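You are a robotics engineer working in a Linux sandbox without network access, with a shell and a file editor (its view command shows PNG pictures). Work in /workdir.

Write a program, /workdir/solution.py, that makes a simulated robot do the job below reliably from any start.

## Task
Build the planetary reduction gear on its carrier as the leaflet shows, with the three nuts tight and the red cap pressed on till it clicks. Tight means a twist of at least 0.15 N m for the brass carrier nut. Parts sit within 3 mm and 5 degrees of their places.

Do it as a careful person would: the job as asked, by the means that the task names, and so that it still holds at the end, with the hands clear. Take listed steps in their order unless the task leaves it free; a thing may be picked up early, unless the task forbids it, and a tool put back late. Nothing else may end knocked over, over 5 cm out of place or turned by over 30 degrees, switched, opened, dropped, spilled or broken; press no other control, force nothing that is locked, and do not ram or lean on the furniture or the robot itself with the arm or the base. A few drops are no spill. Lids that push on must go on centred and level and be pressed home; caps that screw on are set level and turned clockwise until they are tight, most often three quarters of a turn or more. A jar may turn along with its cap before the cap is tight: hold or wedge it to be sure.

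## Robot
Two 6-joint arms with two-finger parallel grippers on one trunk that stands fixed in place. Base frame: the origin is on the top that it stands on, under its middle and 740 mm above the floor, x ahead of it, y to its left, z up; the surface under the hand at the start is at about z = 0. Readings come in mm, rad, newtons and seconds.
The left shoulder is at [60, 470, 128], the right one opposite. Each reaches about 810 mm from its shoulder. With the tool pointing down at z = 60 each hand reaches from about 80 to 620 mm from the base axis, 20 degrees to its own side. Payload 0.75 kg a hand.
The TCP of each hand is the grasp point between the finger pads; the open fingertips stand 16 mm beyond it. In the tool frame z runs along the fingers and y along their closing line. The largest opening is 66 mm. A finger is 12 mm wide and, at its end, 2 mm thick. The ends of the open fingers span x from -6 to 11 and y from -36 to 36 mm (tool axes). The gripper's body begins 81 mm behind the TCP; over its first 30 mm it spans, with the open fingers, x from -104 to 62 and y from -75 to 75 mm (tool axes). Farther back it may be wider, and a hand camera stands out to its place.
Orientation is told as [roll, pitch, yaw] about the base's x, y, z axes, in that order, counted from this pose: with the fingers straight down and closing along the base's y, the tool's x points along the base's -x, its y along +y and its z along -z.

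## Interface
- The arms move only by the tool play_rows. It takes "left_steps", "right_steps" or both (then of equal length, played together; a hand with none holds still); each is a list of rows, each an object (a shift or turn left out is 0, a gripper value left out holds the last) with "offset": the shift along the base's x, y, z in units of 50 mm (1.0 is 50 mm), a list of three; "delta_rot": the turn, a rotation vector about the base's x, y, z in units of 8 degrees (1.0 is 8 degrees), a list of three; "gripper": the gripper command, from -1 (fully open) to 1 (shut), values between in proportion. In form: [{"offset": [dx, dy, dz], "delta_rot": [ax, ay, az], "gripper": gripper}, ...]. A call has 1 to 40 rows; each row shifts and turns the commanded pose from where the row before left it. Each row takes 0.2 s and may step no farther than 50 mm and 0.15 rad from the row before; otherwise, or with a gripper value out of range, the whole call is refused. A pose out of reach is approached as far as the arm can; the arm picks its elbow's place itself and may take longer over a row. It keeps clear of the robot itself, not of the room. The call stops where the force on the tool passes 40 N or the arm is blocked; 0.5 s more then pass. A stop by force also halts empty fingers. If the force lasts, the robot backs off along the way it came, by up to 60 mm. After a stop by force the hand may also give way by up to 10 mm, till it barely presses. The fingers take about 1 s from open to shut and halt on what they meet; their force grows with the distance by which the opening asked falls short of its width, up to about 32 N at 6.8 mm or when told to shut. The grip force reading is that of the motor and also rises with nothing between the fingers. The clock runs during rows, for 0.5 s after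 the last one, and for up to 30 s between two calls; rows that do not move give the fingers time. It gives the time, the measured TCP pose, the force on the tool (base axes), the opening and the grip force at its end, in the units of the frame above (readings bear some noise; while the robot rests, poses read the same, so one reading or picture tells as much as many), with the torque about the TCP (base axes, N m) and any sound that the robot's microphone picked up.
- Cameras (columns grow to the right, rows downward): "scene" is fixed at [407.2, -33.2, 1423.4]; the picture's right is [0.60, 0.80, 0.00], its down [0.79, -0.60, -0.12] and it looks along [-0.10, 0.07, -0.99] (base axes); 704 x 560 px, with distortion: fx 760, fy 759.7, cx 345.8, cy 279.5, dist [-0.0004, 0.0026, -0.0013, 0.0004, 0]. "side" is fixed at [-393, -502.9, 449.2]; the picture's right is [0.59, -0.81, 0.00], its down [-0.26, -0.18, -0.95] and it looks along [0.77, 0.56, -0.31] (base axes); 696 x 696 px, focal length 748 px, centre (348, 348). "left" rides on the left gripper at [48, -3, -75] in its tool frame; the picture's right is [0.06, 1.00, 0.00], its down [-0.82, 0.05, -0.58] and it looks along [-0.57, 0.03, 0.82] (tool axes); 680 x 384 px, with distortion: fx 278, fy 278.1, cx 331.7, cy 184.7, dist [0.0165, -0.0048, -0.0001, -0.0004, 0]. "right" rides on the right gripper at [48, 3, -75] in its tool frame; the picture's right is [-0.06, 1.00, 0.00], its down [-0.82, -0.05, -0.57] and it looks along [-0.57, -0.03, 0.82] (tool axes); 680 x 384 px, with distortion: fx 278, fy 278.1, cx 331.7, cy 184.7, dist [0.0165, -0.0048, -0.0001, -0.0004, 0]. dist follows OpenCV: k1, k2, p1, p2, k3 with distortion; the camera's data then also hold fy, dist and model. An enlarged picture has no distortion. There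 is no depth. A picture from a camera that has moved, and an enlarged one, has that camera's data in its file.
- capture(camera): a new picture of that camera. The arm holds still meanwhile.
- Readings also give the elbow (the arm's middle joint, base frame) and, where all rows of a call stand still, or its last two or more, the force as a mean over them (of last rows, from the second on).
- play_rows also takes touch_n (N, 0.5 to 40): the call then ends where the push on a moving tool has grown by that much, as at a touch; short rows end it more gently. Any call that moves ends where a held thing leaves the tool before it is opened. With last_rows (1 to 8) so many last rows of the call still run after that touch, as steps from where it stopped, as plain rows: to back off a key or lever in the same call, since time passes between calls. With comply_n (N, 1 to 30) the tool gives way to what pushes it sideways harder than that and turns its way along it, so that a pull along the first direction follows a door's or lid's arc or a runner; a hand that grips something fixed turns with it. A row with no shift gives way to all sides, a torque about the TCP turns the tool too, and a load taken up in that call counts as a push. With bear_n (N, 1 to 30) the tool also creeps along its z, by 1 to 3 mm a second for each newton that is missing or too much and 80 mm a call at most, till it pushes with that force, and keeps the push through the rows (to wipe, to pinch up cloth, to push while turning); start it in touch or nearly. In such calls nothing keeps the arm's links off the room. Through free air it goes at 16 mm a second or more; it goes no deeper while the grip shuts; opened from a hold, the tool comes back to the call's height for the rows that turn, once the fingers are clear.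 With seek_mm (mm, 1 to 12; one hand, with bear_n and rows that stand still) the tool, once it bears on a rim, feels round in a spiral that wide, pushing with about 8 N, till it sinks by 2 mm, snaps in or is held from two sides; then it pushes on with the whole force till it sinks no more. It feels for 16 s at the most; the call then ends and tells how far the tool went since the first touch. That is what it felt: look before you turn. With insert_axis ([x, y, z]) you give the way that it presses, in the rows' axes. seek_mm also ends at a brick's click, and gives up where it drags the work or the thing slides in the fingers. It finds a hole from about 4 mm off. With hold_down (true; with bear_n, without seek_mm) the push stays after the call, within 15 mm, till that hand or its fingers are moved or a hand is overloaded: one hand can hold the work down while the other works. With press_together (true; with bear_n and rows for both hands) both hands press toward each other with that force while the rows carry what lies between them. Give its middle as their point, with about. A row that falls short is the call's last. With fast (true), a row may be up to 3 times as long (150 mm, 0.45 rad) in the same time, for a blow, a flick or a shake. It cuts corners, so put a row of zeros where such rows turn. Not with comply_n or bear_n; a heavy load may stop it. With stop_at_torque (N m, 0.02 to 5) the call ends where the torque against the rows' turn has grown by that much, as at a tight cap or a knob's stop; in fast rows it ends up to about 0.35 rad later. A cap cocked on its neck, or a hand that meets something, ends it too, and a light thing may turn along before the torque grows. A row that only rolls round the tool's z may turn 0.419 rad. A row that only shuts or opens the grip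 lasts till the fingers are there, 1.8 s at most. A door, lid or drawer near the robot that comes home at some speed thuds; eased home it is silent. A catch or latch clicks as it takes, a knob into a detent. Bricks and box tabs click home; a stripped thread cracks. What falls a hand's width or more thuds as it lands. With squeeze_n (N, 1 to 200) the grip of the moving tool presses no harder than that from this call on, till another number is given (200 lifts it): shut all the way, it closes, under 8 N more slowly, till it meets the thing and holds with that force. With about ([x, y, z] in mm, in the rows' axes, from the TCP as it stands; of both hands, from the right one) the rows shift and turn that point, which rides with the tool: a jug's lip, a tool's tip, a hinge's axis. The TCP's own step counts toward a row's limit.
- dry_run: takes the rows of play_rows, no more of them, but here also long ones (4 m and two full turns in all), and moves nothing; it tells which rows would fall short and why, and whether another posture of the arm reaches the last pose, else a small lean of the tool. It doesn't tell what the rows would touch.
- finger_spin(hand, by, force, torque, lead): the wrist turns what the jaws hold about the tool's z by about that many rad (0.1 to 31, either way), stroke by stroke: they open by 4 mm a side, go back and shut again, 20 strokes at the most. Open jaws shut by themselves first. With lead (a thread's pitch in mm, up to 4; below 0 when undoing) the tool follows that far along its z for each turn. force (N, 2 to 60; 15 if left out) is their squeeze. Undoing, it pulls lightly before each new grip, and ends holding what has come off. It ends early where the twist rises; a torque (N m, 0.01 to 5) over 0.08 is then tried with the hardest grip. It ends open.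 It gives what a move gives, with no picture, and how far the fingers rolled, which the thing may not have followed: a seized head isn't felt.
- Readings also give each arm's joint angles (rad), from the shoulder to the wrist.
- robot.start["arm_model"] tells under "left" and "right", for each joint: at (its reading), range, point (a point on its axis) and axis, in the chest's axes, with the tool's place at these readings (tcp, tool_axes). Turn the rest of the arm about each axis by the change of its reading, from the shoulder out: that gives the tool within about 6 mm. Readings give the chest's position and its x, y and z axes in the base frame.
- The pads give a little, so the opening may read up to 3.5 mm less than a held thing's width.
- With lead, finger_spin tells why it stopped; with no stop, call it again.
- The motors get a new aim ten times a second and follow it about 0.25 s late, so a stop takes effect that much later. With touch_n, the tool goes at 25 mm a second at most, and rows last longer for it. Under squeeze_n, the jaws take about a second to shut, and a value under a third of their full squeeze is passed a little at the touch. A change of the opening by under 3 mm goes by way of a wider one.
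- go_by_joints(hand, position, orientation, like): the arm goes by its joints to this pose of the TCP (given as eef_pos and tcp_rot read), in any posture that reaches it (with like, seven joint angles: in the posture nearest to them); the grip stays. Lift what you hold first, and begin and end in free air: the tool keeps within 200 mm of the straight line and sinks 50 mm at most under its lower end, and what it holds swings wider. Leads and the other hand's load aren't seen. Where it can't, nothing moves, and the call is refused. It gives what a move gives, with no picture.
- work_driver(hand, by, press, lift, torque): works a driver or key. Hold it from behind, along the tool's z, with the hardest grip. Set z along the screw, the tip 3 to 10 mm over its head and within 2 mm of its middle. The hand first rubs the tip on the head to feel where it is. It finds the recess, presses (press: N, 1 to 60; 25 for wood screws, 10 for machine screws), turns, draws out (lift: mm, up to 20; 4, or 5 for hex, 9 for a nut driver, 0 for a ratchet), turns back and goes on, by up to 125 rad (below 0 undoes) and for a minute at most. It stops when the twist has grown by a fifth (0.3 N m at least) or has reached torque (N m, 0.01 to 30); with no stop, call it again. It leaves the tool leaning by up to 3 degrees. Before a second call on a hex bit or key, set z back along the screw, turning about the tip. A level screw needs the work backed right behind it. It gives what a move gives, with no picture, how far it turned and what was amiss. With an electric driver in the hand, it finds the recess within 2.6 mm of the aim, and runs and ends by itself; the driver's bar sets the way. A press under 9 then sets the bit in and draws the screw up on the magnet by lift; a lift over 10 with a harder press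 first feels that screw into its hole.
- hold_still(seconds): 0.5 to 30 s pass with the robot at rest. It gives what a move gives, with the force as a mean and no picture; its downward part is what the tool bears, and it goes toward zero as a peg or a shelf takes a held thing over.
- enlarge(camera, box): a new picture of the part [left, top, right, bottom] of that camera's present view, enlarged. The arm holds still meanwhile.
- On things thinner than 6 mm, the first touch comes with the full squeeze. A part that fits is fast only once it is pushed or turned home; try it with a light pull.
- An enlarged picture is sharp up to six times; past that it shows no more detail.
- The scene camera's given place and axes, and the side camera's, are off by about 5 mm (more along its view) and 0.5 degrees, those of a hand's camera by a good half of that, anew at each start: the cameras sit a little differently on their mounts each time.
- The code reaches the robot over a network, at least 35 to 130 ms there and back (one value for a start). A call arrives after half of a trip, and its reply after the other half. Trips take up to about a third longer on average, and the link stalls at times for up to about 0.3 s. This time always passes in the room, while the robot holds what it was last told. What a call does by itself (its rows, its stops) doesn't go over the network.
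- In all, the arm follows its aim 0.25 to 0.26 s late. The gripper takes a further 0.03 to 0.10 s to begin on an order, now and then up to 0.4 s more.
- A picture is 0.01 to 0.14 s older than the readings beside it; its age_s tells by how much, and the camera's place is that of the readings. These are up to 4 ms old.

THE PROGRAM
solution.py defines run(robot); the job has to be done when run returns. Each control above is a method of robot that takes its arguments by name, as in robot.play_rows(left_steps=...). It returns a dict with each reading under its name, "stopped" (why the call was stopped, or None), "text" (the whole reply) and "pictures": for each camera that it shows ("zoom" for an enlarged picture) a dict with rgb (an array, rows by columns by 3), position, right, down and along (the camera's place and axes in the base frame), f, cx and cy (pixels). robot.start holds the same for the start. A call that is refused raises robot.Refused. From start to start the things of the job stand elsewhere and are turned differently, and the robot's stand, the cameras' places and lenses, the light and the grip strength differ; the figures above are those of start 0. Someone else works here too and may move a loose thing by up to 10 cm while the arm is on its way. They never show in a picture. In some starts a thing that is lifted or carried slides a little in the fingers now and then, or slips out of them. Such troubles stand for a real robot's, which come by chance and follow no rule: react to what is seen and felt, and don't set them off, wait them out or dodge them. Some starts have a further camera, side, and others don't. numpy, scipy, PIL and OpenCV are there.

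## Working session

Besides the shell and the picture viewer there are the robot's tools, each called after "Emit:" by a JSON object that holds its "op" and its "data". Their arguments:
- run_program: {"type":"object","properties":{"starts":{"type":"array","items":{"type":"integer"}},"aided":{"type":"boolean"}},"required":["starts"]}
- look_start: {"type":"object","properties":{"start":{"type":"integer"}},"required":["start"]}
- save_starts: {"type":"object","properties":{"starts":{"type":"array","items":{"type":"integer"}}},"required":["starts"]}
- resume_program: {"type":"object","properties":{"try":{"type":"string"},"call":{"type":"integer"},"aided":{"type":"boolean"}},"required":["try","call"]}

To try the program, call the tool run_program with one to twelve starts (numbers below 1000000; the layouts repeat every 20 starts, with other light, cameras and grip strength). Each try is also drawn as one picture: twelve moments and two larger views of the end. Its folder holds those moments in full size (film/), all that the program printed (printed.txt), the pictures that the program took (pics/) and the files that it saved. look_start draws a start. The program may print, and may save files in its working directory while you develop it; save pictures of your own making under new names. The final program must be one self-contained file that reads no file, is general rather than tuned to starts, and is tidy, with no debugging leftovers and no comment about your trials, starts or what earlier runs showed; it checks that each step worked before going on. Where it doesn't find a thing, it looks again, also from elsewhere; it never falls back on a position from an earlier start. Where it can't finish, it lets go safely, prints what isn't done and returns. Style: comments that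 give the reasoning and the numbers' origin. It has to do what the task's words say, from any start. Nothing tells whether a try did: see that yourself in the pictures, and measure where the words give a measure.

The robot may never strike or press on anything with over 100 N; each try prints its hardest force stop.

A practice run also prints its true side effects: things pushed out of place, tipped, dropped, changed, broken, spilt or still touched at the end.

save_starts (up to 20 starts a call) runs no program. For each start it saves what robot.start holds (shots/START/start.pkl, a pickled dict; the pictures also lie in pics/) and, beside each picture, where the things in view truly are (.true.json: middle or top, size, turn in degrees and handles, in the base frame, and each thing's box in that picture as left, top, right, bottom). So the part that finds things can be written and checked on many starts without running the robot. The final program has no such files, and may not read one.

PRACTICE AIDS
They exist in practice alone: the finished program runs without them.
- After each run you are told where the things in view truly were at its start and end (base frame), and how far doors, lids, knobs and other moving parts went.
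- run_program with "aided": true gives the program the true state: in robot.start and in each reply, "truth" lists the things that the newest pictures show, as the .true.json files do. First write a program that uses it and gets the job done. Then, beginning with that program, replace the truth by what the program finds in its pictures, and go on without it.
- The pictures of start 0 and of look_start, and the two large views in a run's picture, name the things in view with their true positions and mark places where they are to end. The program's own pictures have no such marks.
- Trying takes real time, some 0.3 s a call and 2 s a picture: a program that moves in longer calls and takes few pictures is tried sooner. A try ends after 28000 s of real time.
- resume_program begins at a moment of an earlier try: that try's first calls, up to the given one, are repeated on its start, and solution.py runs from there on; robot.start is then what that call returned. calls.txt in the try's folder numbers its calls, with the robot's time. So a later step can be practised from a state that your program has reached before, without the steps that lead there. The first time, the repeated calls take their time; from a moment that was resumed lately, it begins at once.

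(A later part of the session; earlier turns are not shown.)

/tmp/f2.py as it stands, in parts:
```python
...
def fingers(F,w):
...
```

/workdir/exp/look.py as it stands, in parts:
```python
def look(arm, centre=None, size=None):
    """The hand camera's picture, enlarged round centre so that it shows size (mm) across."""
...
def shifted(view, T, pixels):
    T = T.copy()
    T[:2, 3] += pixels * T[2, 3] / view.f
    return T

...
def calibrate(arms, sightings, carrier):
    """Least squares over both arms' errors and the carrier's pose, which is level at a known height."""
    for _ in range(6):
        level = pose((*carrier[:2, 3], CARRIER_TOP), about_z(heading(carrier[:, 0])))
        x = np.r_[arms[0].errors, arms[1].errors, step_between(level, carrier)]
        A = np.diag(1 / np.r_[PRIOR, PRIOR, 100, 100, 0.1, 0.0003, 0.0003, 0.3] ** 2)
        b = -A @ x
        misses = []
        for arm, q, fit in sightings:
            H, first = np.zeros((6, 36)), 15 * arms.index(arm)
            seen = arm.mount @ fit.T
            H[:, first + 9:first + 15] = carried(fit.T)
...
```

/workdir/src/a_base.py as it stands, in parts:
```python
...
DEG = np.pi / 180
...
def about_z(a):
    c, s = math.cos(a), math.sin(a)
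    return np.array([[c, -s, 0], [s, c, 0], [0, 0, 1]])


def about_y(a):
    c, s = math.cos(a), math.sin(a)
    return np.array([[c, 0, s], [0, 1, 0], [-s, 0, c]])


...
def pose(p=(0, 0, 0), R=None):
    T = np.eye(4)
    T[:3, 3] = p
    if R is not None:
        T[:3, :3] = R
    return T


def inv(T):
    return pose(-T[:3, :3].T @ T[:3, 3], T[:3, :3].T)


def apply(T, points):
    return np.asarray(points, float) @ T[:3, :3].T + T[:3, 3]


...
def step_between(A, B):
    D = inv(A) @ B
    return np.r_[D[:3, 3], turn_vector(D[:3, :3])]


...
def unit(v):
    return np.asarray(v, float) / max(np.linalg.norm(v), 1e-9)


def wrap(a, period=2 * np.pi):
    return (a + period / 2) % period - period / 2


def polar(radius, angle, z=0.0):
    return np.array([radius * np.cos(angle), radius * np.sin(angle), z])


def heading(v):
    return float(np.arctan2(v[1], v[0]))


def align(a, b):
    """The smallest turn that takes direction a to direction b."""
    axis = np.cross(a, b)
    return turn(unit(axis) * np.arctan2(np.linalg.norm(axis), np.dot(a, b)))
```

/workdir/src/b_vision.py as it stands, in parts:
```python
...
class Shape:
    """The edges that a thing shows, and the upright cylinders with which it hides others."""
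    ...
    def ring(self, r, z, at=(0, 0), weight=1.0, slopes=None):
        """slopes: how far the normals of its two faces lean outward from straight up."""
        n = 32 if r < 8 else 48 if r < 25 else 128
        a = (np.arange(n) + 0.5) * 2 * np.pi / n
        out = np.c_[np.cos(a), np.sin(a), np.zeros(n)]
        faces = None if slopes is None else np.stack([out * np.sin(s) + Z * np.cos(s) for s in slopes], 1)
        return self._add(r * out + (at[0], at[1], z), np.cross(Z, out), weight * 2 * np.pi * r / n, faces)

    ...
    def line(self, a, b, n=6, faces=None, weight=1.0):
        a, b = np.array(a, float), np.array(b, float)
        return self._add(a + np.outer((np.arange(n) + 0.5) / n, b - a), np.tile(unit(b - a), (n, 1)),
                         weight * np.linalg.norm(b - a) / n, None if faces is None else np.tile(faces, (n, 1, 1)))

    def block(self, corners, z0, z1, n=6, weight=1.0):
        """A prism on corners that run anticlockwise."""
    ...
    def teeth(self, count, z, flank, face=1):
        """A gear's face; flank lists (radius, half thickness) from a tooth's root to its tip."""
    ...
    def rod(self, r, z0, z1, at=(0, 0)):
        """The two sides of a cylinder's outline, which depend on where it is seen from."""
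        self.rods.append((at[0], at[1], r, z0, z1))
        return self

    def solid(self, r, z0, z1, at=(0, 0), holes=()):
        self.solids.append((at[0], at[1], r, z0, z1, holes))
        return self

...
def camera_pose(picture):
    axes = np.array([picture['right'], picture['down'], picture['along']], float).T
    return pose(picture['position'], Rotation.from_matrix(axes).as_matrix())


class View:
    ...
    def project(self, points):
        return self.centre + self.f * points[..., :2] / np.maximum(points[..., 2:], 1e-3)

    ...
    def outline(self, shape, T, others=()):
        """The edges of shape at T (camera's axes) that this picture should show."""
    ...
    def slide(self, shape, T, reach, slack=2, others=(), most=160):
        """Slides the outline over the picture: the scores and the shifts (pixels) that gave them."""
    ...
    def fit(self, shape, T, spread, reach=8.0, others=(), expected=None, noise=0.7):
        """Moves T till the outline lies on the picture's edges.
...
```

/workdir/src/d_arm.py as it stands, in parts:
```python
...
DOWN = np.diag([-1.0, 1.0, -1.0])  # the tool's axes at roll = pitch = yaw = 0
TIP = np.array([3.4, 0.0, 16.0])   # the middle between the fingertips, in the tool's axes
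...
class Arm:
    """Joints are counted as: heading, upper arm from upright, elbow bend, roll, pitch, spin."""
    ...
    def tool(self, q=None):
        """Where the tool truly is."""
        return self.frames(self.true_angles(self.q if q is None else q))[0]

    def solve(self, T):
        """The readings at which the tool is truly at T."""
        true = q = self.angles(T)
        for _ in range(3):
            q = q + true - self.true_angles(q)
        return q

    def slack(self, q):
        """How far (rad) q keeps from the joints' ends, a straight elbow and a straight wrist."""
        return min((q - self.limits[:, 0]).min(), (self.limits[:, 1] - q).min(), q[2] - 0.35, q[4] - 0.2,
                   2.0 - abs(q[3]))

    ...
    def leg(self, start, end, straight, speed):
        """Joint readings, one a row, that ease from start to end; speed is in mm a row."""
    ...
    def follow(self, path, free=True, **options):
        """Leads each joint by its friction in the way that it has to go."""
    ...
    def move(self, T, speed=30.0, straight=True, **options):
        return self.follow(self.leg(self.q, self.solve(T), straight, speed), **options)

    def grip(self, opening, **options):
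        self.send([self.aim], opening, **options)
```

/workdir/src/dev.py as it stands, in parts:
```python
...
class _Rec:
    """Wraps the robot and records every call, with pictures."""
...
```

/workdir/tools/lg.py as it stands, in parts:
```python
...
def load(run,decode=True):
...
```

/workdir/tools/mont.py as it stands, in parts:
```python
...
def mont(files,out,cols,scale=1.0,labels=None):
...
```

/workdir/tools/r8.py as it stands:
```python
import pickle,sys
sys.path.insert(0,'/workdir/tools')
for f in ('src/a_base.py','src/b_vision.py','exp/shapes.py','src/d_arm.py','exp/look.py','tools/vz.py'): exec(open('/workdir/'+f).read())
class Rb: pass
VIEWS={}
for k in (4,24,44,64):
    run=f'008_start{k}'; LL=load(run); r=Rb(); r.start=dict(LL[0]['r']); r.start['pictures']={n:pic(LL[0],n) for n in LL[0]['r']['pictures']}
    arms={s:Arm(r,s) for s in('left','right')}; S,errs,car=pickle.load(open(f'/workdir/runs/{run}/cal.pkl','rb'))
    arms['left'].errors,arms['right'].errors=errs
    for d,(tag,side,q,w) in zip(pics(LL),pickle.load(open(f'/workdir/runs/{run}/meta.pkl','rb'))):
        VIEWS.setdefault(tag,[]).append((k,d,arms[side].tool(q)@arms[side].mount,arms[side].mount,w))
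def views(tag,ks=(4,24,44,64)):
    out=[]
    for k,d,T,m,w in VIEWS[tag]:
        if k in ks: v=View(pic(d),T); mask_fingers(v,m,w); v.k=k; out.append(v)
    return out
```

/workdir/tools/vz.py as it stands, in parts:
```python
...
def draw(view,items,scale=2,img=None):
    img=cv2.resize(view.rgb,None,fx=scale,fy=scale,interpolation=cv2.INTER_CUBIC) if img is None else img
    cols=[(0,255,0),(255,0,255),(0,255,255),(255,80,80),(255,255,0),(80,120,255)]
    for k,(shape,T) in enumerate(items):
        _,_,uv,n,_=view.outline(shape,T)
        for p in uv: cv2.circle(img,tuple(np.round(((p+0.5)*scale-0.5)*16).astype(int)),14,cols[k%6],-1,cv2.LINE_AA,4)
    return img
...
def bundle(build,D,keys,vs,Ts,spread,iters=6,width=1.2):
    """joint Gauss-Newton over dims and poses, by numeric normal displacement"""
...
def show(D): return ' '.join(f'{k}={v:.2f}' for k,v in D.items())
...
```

View /workdir/view/a.png

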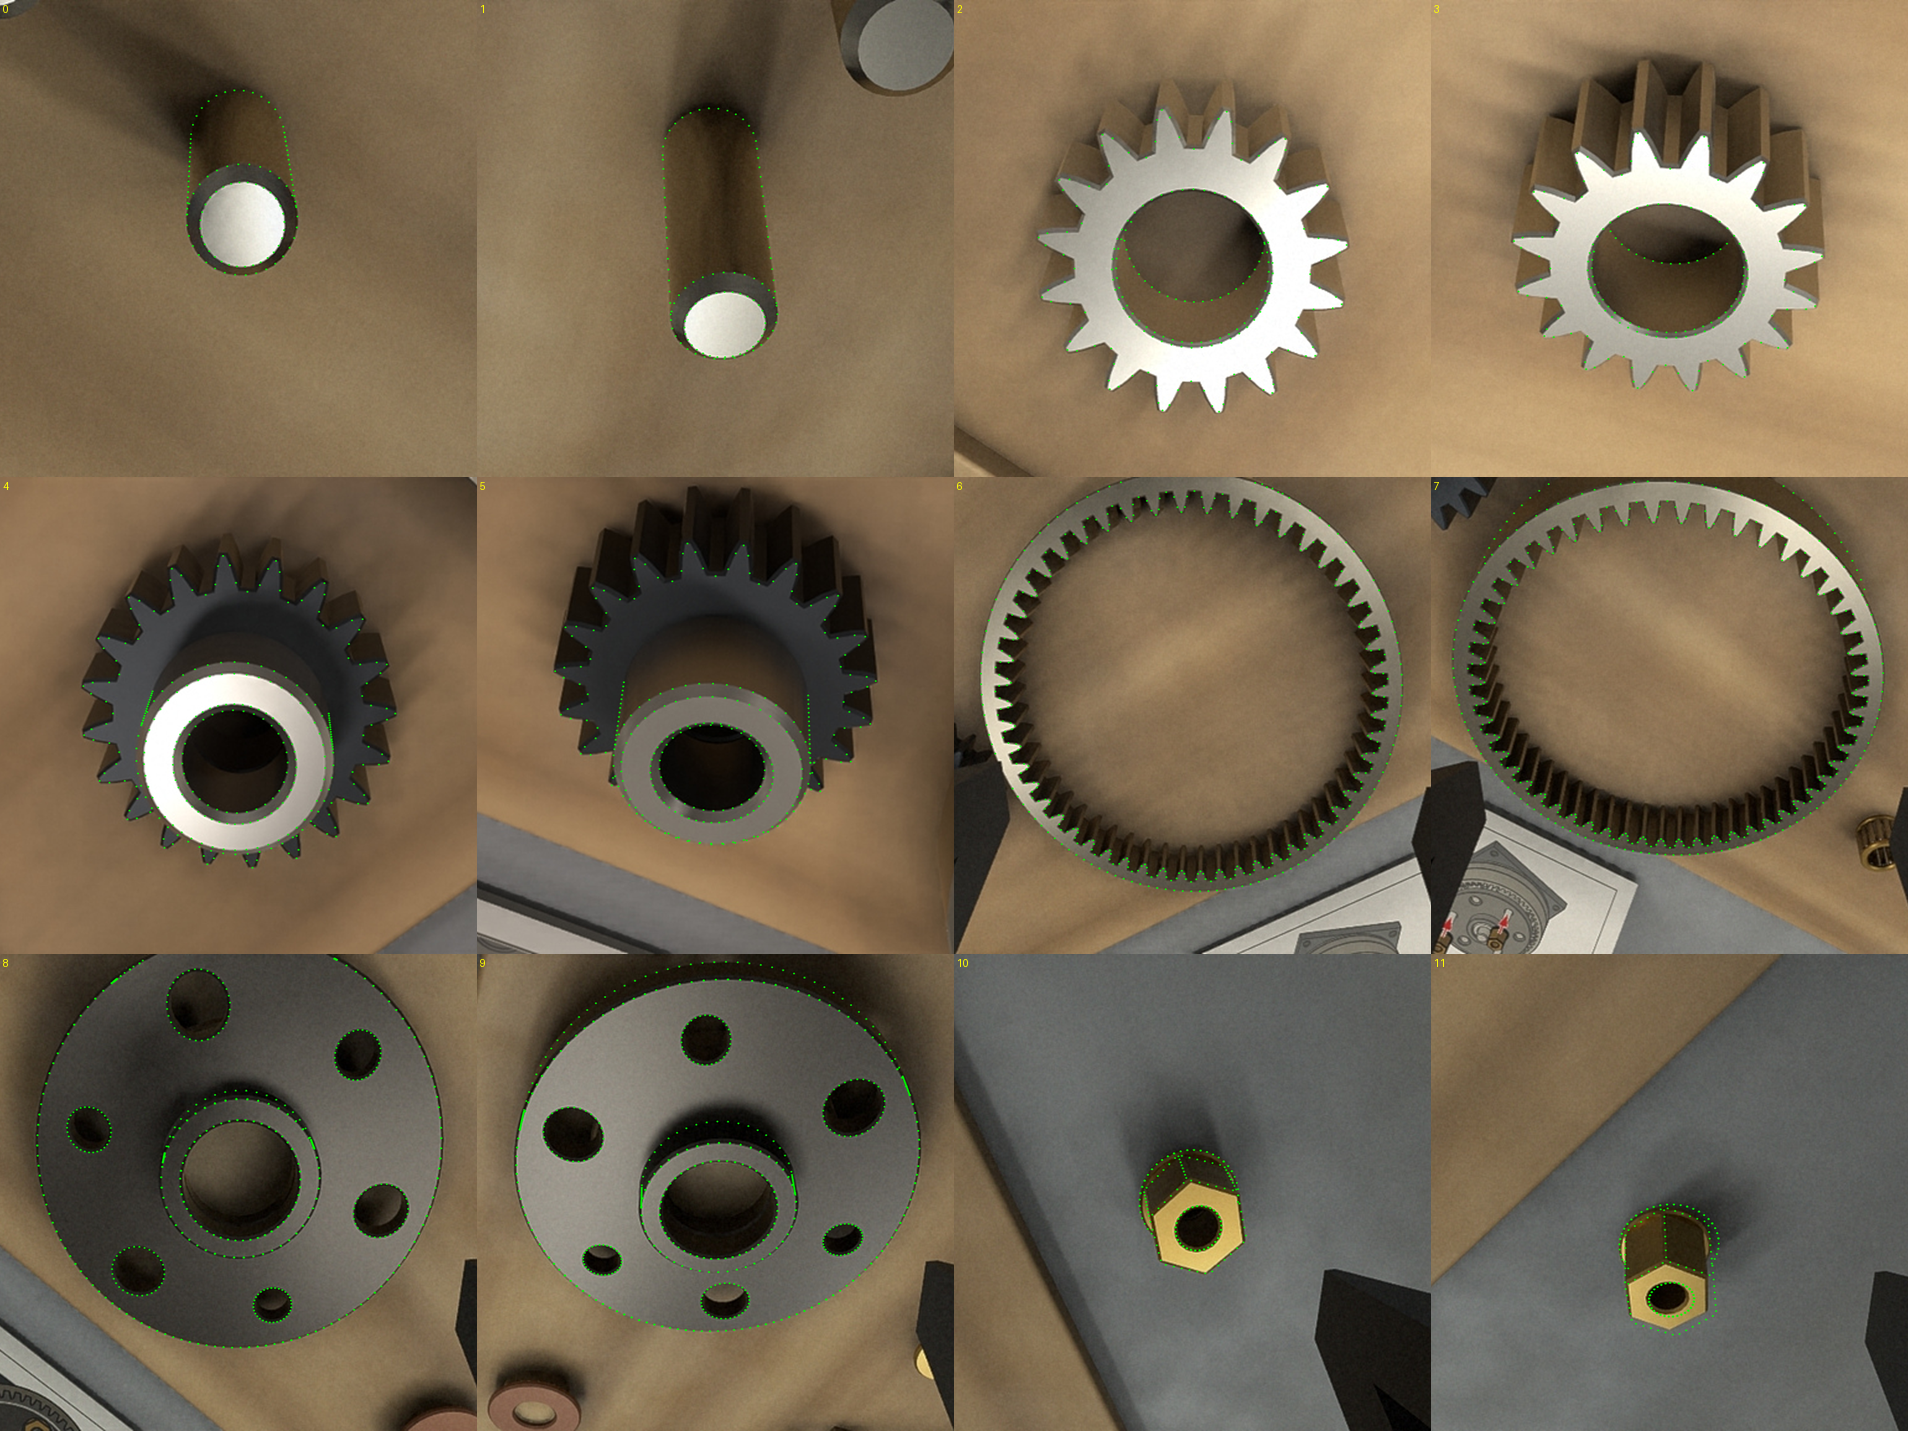

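```bash
cd /workdir && cat > /tmp/d2.py <<'E'
exec(open('/workdir/tools/r8.py').read())
def tube(D): return Shape().tube(D['r'],-D['h'],0,D['b'],bore=D.get('bore',0),bore_bevel=D.get('bb',0))
def cap(D): return Shape().tube(D['r'],-D['h'],0,D['b']).ring(D['r'],-D['g1'],slopes=(1.57,1.57)).ring(D['r'],-D['g2'],slopes=(1.57,1.57))
def planet(D):
    s=Shape().teeth(16,0,[(D['r0'],D['w0']),(D['r1'],D['w1']),(D['r2'],D['w2'])]).tube(0,-D['h'],0,0,bore=D['bore'],bore_bevel=D['bb']); s.solid(D['r0'],-D['h'],0,holes=[(0,0,D['bore'])]); return s
def sun(D):
    s=Shape().teeth(20,-D['h'],[(D['r0'],D['w0']),(D['r1'],D['w1']),(D['r2'],D['w2'])]).tube(D['hub'],-D['h'],0,D['b'],bore=D['bore'],bore_bevel=D['bb'],foot=False); return s
def annulus(D):
    s=Shape().teeth(52,0,[(D['r0'],D['w0']),(D['r1'],D['w1']),(D['r2'],D['w2'])]).ring(D['R'],0).ring(D['R'],-D['h'],slopes=(1.57,1.57)); return s
def cover(D):
    s=Shape().ring(D['R'],-D['h']).ring(D['R2'],-D['H'],slopes=(1.57,1.57)).ring(D['hub'],0).rod(D['hub2'],-D['h'],0).solid(D['hub'],-D['h'],0).ring(D['bore'],0)
    for k in range(3): s.ring(D['big'],-D['h'],polar(D['pr'],k*120*DEG)).ring(D['small'],-D['h'],polar(D['pr'],(60+k*120)*DEG))
    return s
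def nut(D):
    s=Shape().block([polar(D['a']/np.cos(30*DEG),k*60*DEG) for k in range(6)],-D['f'],0).ring(D['fr'],-D['f']).ring(D['fr'],-D['h'],slopes=(1.57,1.57)).tube(0,-D['h'],0,0,bore=D['bore'],bore_bevel=D['bb'],foot=False).solid(D['a'],-D['f'],0,holes=[(0,0,D['bore'])]); return s
P={'cap':(cap,dict(r=11.5,h=12.5,b=.6,g1=4,g2=6),[418.3,-269,25.2],0,0),
'washer':(tube,dict(r=13.5,h=3,b=.8,bore=6.6,bb=.8),[290.4,-115.9,25.1],0,0),
'cage':(tube,dict(r=9,h=16,b=.6,bore=6.4,bb=.6),[289.4,307.7,29.4],0,0),
'planet':(planet,dict(h=16,r0=15.2,w0=1.8,r1=18,w1=1.13,r2=19.9,w2=.43,bore=9.8,bb=.5),[239,196.5,28.8],16,1.9),
'sun':(sun,dict(h=18,r0=19.7,w0=1.8,r1=22,w1=1.2,r2=24.4,w2=.5,hub=14,b=1.2,bore=7.5,bb=1.2),[419.1,121.5,47.6],20,-.55),
'annulus':(annulus,dict(h=19,R=65.4,r0=61.3,w0=2.2,r1=58.7,w1=1.2,r2=56.5,w2=.7),[401.4,232.3,32.3],52,5.2),
'cover':(cover,dict(R=53.3,R2=53.3,h=9.5,hub=20.3,hub2=20.3,H=18,bore=15.4,big=7.5,small=5.6,pr=40.5),[398.6,-88.8,41.7],3,-.6),
'nut':(nut,dict(a=8.8,f=18,fr=11,h=20,bore=4.2,bb=.4),[132,-217.4,21.3],6,22)}
imgs=[]
for tag in sys.argv[1:]:
    build,D,p,n,yaw=P[tag]; vs=views(tag,(24,44) if tag=='sun' else (4,24,44,64)); keys=list(D); tops={v.k:np.array(p,float) for v in vs}
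    for rep in range(3):
        S=build(D); E=[inv(v.T)@pose(tops[v.k],about_z(yaw*DEG)) for v in vs]
        fits=[v.fit(S,T,[.4,.4,.4,.002,.002,.05 if n else .001],6) for v,T in zip(vs,E)]
        for k in tops:
            A=np.zeros((3,3)); b=np.zeros(3)
            for v,f in zip(vs,fits):
                if v.k==k: c=(v.T@f.T)[:3,3]; d=unit(c-v.T[:3,3]); M=np.eye(3)-np.outer(d,d); A+=M; b+=M@c
            tops[k]=np.linalg.solve(A,b)
        E=[]
        for v,f in zip(vs,fits):
            T=f.T.copy(); T[:3,3]*=np.linalg.norm(tops[v.k]-v.T[:3,3])/np.linalg.norm(T[:3,3]); E.append(T)
        D,Ts=bundle(build,D,keys,vs,E,[.1,.1,.02,.002,.002,.05 if n else .001],6,[1.8,1.2,.9][rep])
    print(tag,show(D),np.array([f.score for f in fits]),np.mean(list(tops.values()),0))
    for i in (0,2):
        im=draw(vs[i],[(build(D),Ts[i])],3); c=vs[i].project(Ts[i][:3,3])*3; h=250 if tag in('nut','cap') else 570; x=int(np.clip(c[0]-h,0,2040-2*h)); y=int(np.clip(c[1]-h*1.2,0,1150-2*h)); imgs.append(cv2.resize(im[y:y+2*h,x:x+2*h],(760,760),interpolation=cv2.INTER_AREA))
mont(imgs[-6:],'/workdir/view/a.png',3,0.8)
E
python /tmp/d2.py washer cage planet sun annulus cover nut cap
```

```text
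washer r=13.46 h=2.96 b=0.79 bore=6.54 bb=0.79 [0.81 0.81 0.77 0.87 0.87 0.86 0.8  0.81 0.79 0.79 0.82 0.79] [ 290.43 -115.87   25.07]
cage r=9.17 h=16.11 b=0.59 bore=6.50 bb=0.61 [0.76 0.8  0.68 0.85 0.84 0.8  0.81 0.8  0.79 0.77 0.75 0.71] [289.41 307.72  29.44]
planet h=16.34 r0=15.00 w0=1.75 r1=17.95 w1=0.99 r2=19.67 w2=0.34 bore=10.19 bb=0.01 [0.94 0.93 0.63 0.95 0.94 0.72 0.95 0.95 0.7  0.93 0.93 0.59] [238.95 196.43  29.12]
sun h=18.37 r0=19.48 w0=1.77 r1=21.98 w1=1.13 r2=24.23 w2=0.45 hub=14.01 b=1.21 bore=7.50 bb=1.22 [0.86 0.83 0.78 0.87 0.84 0.79] [419.14 121.41  47.83]
annulus h=19.79 R=65.56 r0=61.37 w0=2.17 r1=58.71 w1=1.19 r2=56.63 w2=0.72 [0.85 0.78 0.77 0.86 0.8  0.81 0.86 0.82 0.8  0.82 0.77 0.75] [401.42 232.28  32.33]
cover R=53.17 R2=53.22 h=9.40 hub=20.10 hub2=20.88 H=18.41 bore=15.43 big=7.51 small=5.64 pr=40.36 [0.84 0.77 0.65 0.87 0.82 0.72 0.85 0.74 0.67 0.83 0.75 0.66] [398.74 -88.83  39.88]
nut a=8.83 f=18.57 fr=11.31 h=18.41 bore=4.93 bb=-0.01 [0.75 0.71 0.71 0.77 0.78 0.75 0.73 0.73 0.71 0.73 0.7  0.73] [ 132.6  -217.45   20.95]
cap r=11.46 h=12.43 b=0.69 g1=3.94 g2=3.94 [0.63 0.7  0.7  0.77 0.8  0.8  0.66 0.68 0.69 0.66 0.7  0.69] [ 418.41 -269.14   25.66]
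```

View /workdir/view/a.png

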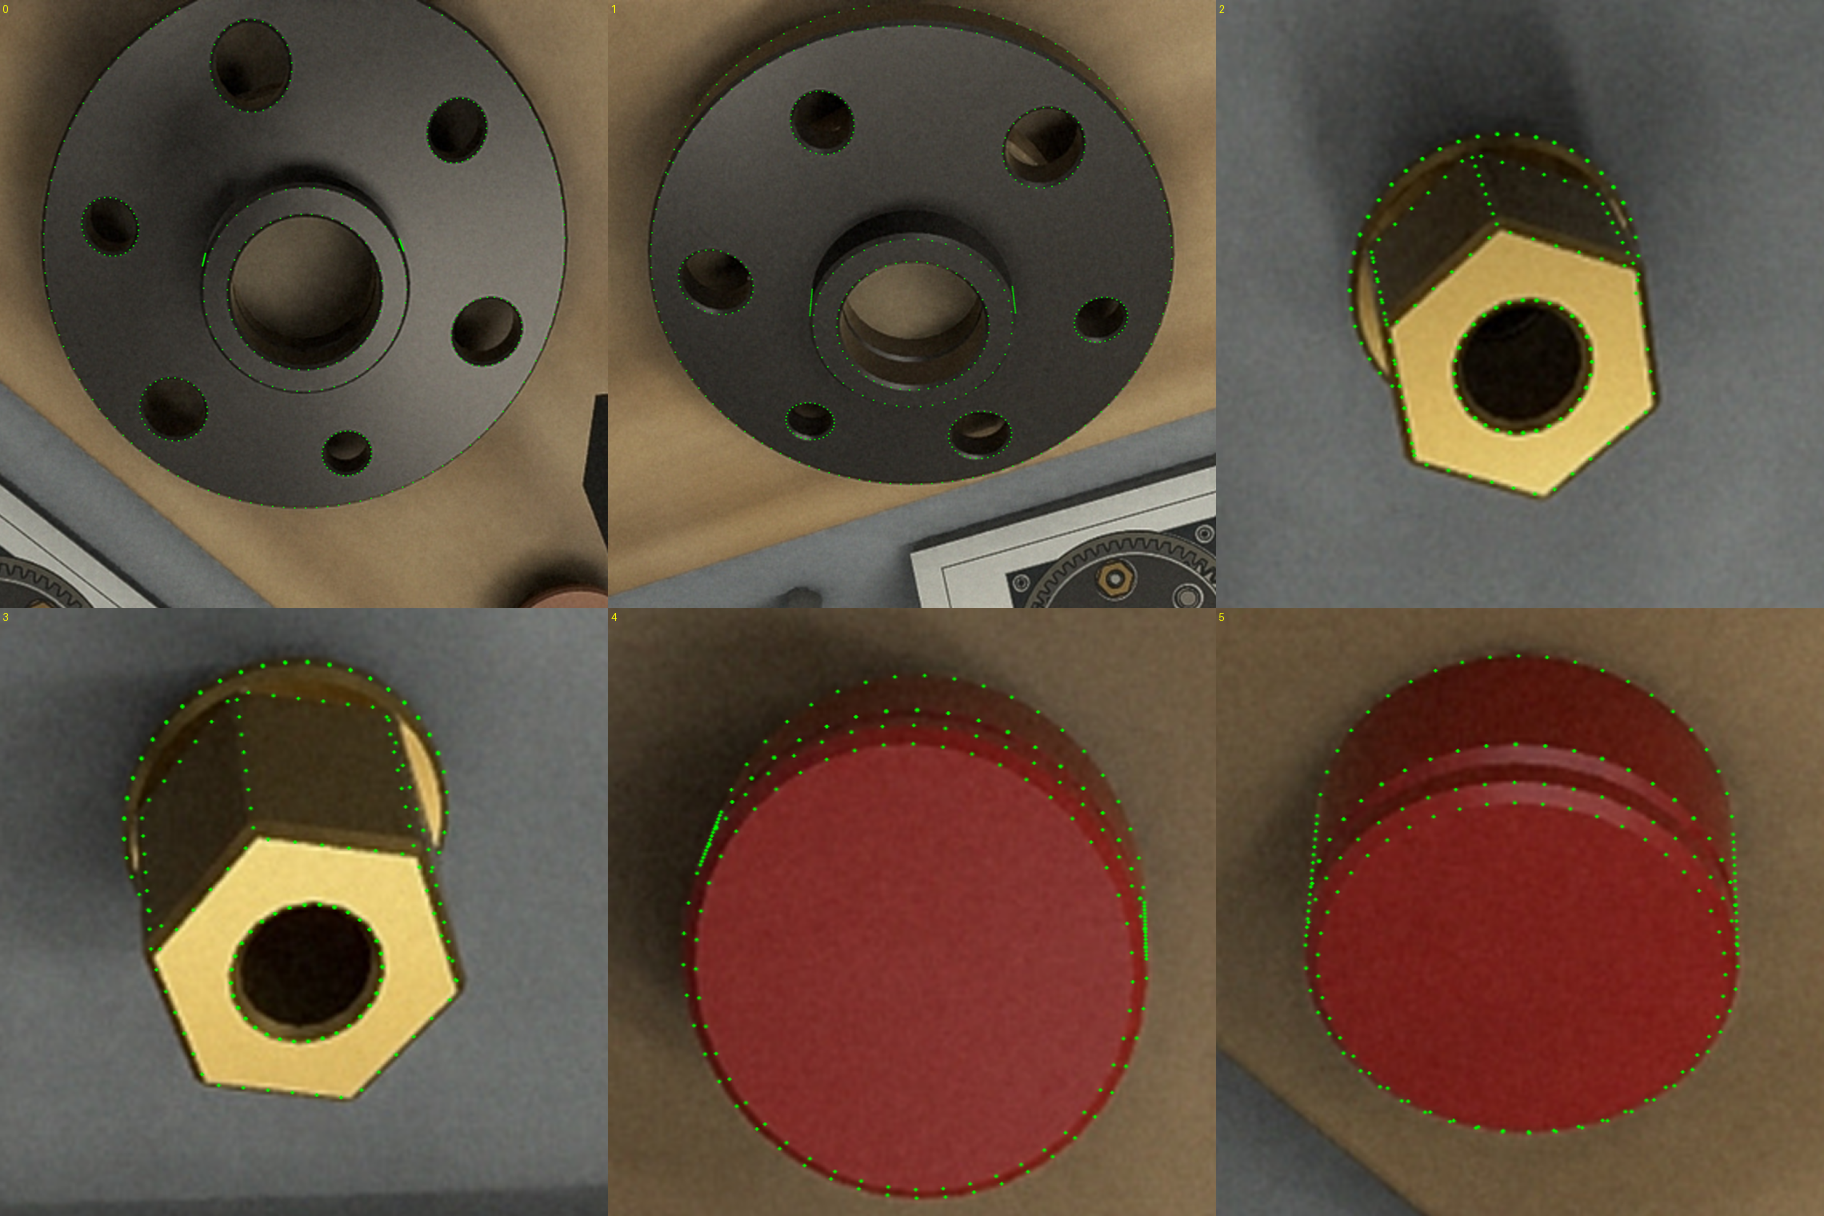

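```bash
cd /workdir
cat > src/c_parts.py <<'E'


# --------------------------------------------------------------------------------------------
# The kit. Sizes are measured in close-ups. Each part has z along its axis, from its underside.
# --------------------------------------------------------------------------------------------

SIDE = (np.pi / 2, np.pi / 2)  # an edge that shows only with the outer wall
BOARD_TOP, DISC_TOP = 12.0, 41.0
ORBIT = 40.5                   # pins and studs stand on this circle: module 2.25, 20 + 16 teeth
PINS = [polar(ORBIT, k * 120 * DEG) for k in range(3)]
STUDS = [polar(ORBIT, (60 + k * 120) * DEG) for k in range(3)]


def carrier_shape():
    """z counts from the top of the disc."""
    shape = Shape().ring(65.74, 0).ring(65.74, -13.56, weight=0.3).solid(65.74, -13.56, 0)
    shape.tube(6.93, 0, 48.33, 1.13, foot=False)
    for pin, stud in zip(PINS, STUDS):
        shape.ring(6.58, 0, pin)
        shape.rod(7.45, 0, 19.57, stud).ring(7.45, 19.57, stud).solid(7.45, 0, 19.57, stud)
        shape.rod(3.94, 19.57, 41.47, stud).ring(3.02, 42.39, stud).solid(3.94, 19.57, 41.47, stud)
    corners = [(1, 1), (-1, 1), (-1, -1), (1, -1)]
    for (a, b), (c, d) in zip(corners, corners[1:] + corners[:1]):
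        shape.line((59.66 * a, 59.66 * b, -19.68), (59.66 * c, 59.66 * d, -19.68), 40)
        shape.ring(4.64, -19.68, (52.11 * a, 52.11 * b))
    return shape


def planet_shape():
    shape = Shape().teeth(16, 16, [(15.0, 1.75), (17.95, 1.0), (19.7, 0.35)])
    shape.ring(10.19, 16, slopes=(0, -0.8)).ring(9.7, 0.5, weight=0.5, slopes=(-1.57, -1.57))
    return shape.solid(17, 0, 15.5, holes=[(0, 0, 9.7)])


def sun_shape():
    shape = Shape().teeth(20, 16, [(19.5, 1.77), (22.0, 1.13), (24.25, 0.45)])
    return shape.tube(14, 16, 34.2, 1.2, bore=7.5, bore_bevel=1.2, foot=False).solid(21.5, 0, 15.5, holes=[(0, 0, 7.5)])


def annulus_shape():
    shape = Shape().teeth(52, 19, [(61.37, 2.17), (58.71, 1.19), (56.63, 0.72)])
    return shape.ring(65.56, 19).ring(65.7, 0, weight=0.3, slopes=SIDE).solid(65.5, 0, 18.7, holes=[(0, 0, 58.5)])


def cover_shape():
    shape = Shape().ring(53.2, 9).ring(53.4, 0.4, weight=0.5, slopes=SIDE).ring(20.1, 18.2).ring(15.43, 18.2)
    for pin, stud in zip(PINS, STUDS):
        shape.ring(7.5, 9, pin, 2).ring(5.64, 9, stud, 2)
    holes = [(0, 0, 15)] + [(*at[:2], 7) for at in PINS] + [(*at[:2], 5.1) for at in STUDS]
    return shape.solid(53.2, 0.4, 9, holes=holes).solid(20.1, 9, 18, holes=holes[:1])


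def nut_shape():
    shape = Shape()
    for k in range(6):
        a, b = k * 60 * DEG, (k + 1) * 60 * DEG
        wall, last = polar(1, a + 30 * DEG), polar(1, a - 30 * DEG)
        shape.line(polar(10.2, a, 20), polar(10.2, b, 20), 8, (Z, Z))
        shape.line(polar(10.95, a, 19.4), polar(10.95, b, 19.4), 8, (wall, wall), 0.5)
        shape.line(polar(10.95, a, 2), polar(10.95, a, 19.4), 10, (last, wall), 0.6)
    shape.ring(4.93, 20, slopes=(0, 0)).ring(11.4, 1.6, weight=0.6, slopes=(0, 1.57))
    shape.ring(11.0, 0, slopes=(np.pi, np.pi)).ring(5.5, 0, slopes=(np.pi, np.pi))
    return shape.solid(9.5, 2, 19.9, holes=[(0, 0, 4.3)]).solid(11, 0.1, 1.6, holes=[(0, 0, 4.3)])


def cap_shape():
    return Shape().tube(11.5, 0, 12.6, 0.7).ring(11.5, 8.7, weight=0.5, slopes=SIDE).ring(7.5, 0, slopes=(np.pi, np.pi))


class Kind:
    """hold: the radius that the fingers take and their tips' height; turns: its teeth or sides, 0 if round."""

    def __init__(self, name, shape, radius, height, hold, turns=0, reversible=True):
        self.name, self.shape, self.radius, self.height = name, shape, radius, height
        self.hold_radius, self.hold_height = hold
        self.turns, self.reversible = turns, reversible


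CARRIER = carrier_shape()
PIN = Kind('pin', Shape().tube(6, 0, 36, 1.5), 6, 36, (6, 23))
WASHER = Kind('washer', Shape().tube(13.5, 0, 3, 0.8, bore=6.55, bore_bevel=0.8), 13.5, 3, (13.5, -1.5))
THRUST = Kind('thrust ring', Shape().tube(17.5, 0, 3, 0.8, bore=7.55, bore_bevel=0.8), 17.5, 3, (17.5, -1.5))
CAGE = Kind('cage', Shape().tube(9.1, 0, 16, 0.6, bore=6.45, bore_bevel=0.6), 9.1, 16, (9.1, 7))
SUN = Kind('sun', sun_shape(), 24.7, 34.2, (14, 21), 20, False)
PLANET = Kind('planet', planet_shape(), 20.2, 16, (19.8, 7), 16)
ANNULUS = Kind('annulus', annulus_shape(), 65.7, 19, (4.6, 4), 52)
COVER = Kind('cover', cover_shape(), 53.5, 18.2, (20.7, 11), 3, False)
NUT = Kind('nut', nut_shape(), 11.4, 20, (9.5, 8), 6, False)
CAP = Kind('cap', cap_shape(), 11.5, 12.6, (11.5, 4), 0, False)
E
cat > exp/harness.py <<'E'

import pickle
np.set_printoptions(precision=2,suppress=True,linewidth=200)
class H:
    def __init__(s,robot):
        s.robot=robot=_Rec(robot); s.L,s.R=s.arms=[Arm(robot,x) for x in('left','right')]; s.out=open('out.txt','w',buffering=1)
        import glob
        best=None
        for k in (4,24,44,64):
            st=pickle.load(open(f'/workdir/runs/008_start{k}/log.pkl','rb'))['r']
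            d=np.abs(np.array(st['pictures']['scene']['position'])-robot.start['pictures']['scene']['position']).sum()
            if best is None or d<best[0]: best=(d,k)
        s.k=k=best[1]; S,errs,car=pickle.load(open(f'/workdir/runs/008_start{k}/cal.pkl','rb'))
        class F: pass
        SS=[]
        for side,q,T,cov,sc in S: f=F(); f.T,f.covariance=T,cov; SS.append((s.L if side=='left' else s.R,q,f))
        s.L.errors,s.R.errors=errs; s.car,_=calibrate(s.arms,SS,car); s.n=0
    def log(s,*a): print(s.robot.n,*a,file=s.out)
    def state(s,a,T=None,tag=''):
        s.log(tag,'err',(a.tool()[:3,3]-T[:3,3]) if T is not None else a.tool()[:3,3],'F',a.force,'w',a.width,'g',a.reply[a.side+'_grip_force'],a.reply['stopped'] or '',[l for l in a.reply['text'].split('\n') if 'sound' in l or 'heard' in l] or '')
    def go(s,a,T,high=150):
        A=a.tool(); A1=A.copy(); A1[2,3]=max(A[2,3],high); B1=T.copy(); B1[2,3]=max(T[2,3],high)
        q1,q2,q3=a.solve(A1),a.solve(B1),a.solve(T); assert a.slack(q3)>0,(T,q3)
        p=(a.leg(a.q,q1,True,25) if A1[2,3]>A[2,3]+1 else [])+a.leg(q1,q2,False,40)+(a.leg(q2,q3,True,20) if B1[2,3]>T[2,3]+1 else [])
        a.follow(p); s.state(a,T,'go')
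    def park(s,a): sg=1 if a is s.L else -1; s.go(a,pose([330,400*sg,230],about_z(-.3*sg)@DOWN),170)
    def shot(s,a,c,size,tag,items=()):
        s.robot.tag=tag; v=look(a,c,size); return v
    def save(s,v,items,tag):
        img=v.rgb.copy()
        for shape,T in items:
            for p in v.outline(shape,T)[2]: cv2.circle(img,tuple(np.round(p*16).astype(int)),8,(0,255,0),-1,cv2.LINE_AA,4)
        cv2.putText(img,tag,(5,375),0,.6,(255,255,0),1); cv2.imwrite(f'v{s.n:03d}.jpg',img[...,::-1]); s.n+=1
    def spot(s,a,kind,T,reach=6,tag='',free=False,size=None):
        v=s.shot(a,apply(T,[0,0,kind.height/2]),size or max(2*kind.radius,kind.height)+2*reach+12,kind.name+' '+tag); tries=[]
        for yaw in ([0] if not kind.turns or kind is COVER else np.arange(4)/4*2*np.pi/kind.turns):
            C=inv(v.T)@T@pose(R=about_z(yaw)); sc,sh=v.slide(kind.shape,C,int(reach*v.f/C[2,3]),3); tries.append((sc.max(),shifted(v,C,sh[sc.argmax()])))
        tries.sort(key=lambda t:-t[0]); t=.15 if free else .004
        f=max((v.fit(kind.shape,C,[3,3,2 if free else .7,t,t,.1 if kind.turns else .001],8 if free else 6) for _,C in tries[:2]),key=lambda f:f.score)
        if free: f=v.fit(kind.shape,f.T,[3,3,2,t,t,.1 if kind.turns else .001],5)
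        s.save(v,[(kind.shape,f.T)],kind.name+' '+tag); W=v.T@f.T
        s.log('spot',kind.name,tag,round(f.score,2),step_between(T,W)*[1,1,1,57,57,57],W[:3,3]); return W
    def grasp(s,kind,T,yaw,tilt=0,h=None,out=0,x=0):
        R=about_z(yaw)@about_y(tilt)@DOWN; p=apply(T,[0,0,kind.hold_height if h is None else h])+out*(about_z(yaw)@Y)
        return pose(p-R@(TIP+x*X),R)
    def up(s,T,d): T=T.copy(); T[2,3]+=d; return T
    def pick(s,a,kind,T,yaw,tilt=0,h=None,squeeze=20,out=0,lift=40,gap=12):
        if a.opening<60: a.grip(66)
        s.go(a,s.up(s.grasp(kind,T,yaw,tilt,h,out),kind.height-kind.hold_height+45)); T=s.spot(a,kind,T,12,'before')
        T=pose(T[:3,3],about_z(heading(T[:,0]))) if abs(T[2,2])>.99 else T
        G=s.grasp(kind,T,yaw,tilt,h,out); a.grip(min(66,2*kind.hold_radius+gap))
        a.move(G,12); s.state(a,G,'down'); a.grip(0,squeeze_n=squeeze); s.state(a,G,'shut')
        hold=inv(a.tool())@T; a.move(s.up(G,lift),10); s.state(a,s.up(G,lift),'lifted')
        return inv(a.tool())@s.spot(a,kind,a.tool()@hold,4,'held',True)
    def put(s,a,kind,hold,T,over=30,press=2,gap=8,steps=None,high=170,carrier=False):
        G=T@inv(hold); s.go(a,s.up(G,over),high)
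        hold=inv(a.tool())@s.spot(a,kind,a.tool()@hold,3,'over',True)
        if carrier:
            v=s.shot(a,s.car[:3,3],150,'carrier'); v.hiders=[(kind.shape,inv(a.mount)@hold)]; f=v.fit(CARRIER,inv(v.T)@s.car,[1,1,.5,.002,.002,.003],5); s.save(v,[(CARRIER,f.T)],'carrier')
            s.log('carrier',round(f.score,2),step_between(s.car,v.T@f.T)*[1,1,1,57,57,57]); T=v.T@f.T@inv(s.car)@T
        now=a.tool()@hold; spin=about_z(wrap(heading(T[:,0])-heading(now[:,0]),2*np.pi/kind.turns)) if kind.turns else np.eye(3)
        G=pose(T[:3,3],spin@align(now[:3,2],Z)@now[:3,:3])@inv(hold)
        for z in (steps or [])+[-press]:
            a.follow(a.leg(a.q,a.solve(s.up(G,z)),True,4),free=False); s.state(a,s.up(G,z),f'put {z}')
        s.spot(a,kind,a.tool()@hold,3,'down',True)
        a.grip(min(66,a.width+gap)); s.state(a,G,'open'); a.move(s.up(G,60),10); a.grip(66)
        return s.spot(a,kind,T,5,'after',True)
E
sed -e '/^def carrier_shape/,/^CARRIER_TOP/d' exp/shapes.py > exp/fingers.py; sed -i 's/CARRIER_TOP/DISC_TOP/' exp/look.py
cat > exp/e1.py <<'E'
def run(robot):
    h=H(robot); L,R=h.L,h.R; h.park(R); h.park(L)
    P=lambda x,y,z,a=0: pose([x,y,z],about_z(a*DEG))
    seat=lambda p,z: h.car@pose(p+z*Z)
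    if h.k==4:
        hold=h.pick(R,PIN,P(355.7,-238.5,12),.7); T=h.put(R,PIN,hold,P(335,-5,12,40),high=130); h.park(R)
        hold=h.pick(L,PIN,T,-.9); h.put(L,PIN,hold,seat(PINS[0],-10)@P(0,0,0,-50),over=25,steps=[14,8,4,0,-3],press=6,carrier=True)
        hold=h.pick(L,CAGE,P(289.4,307.7,12),-.6); h.put(L,CAGE,hold,seat(PINS[0],0),over=45,steps=[30,22,15,8],press=1,carrier=True)
    if h.k==24:
        hold=h.pick(L,ANNULUS,P(401.4,232.3,12,5.2),0,out=61,squeeze=200,lift=25)
        robot.hold_still(seconds=3); h.spot(L,ANNULUS,L.tool()@hold,4,'later',True)
        L.move(h.up(L.tool(),-25),5); h.state(L); L.grip(22); L.move(h.up(L.tool(),50),10); L.grip(66)
        hold=h.pick(L,PLANET,P(239,196.5,12,1.9),-(90-13.15)*DEG+45*DEG); h.put(L,PLANET,hold,P(330,170,12,1.9),high=110)
    if h.k==44:
        hold=h.pick(L,THRUST,P(417.7,31.2,21),-.9,tilt=-.1); T=h.put(L,THRUST,hold,P(370,130,14.5),high=130,press=0)
        T=pose([T[0,3],T[1,3],12]); hold=h.pick(L,THRUST,T,-.9,h=-1); h.put(L,THRUST,hold,seat(np.zeros(3),0)@P(0,0,0,0),over=62,steps=[54,46,42],press=-25,carrier=True)
    if h.k==64:
        hold=h.pick(L,COVER,P(398.7,-88.8,21,-.6),-1.0,tilt=-.5,h=13,squeeze=200,lift=25)
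        h.put(L,COVER,hold,seat(np.zeros(3),19.6),over=36,steps=[26,20,14,8],press=3,carrier=True,high=190)
E
cat > tools/mk.sh <<'E'
#!/bin/sh
cd /workdir && cat src/a_base.py src/b_vision.py src/c_parts.py exp/fingers.py src/d_arm.py exp/look.py src/dev.py exp/harness.py $1 > solution.py && python -c "exec(open('solution.py').read())"
E
chmod +x tools/mk.sh; tools/mk.sh exp/e1.py
```

```text
(no output)
```

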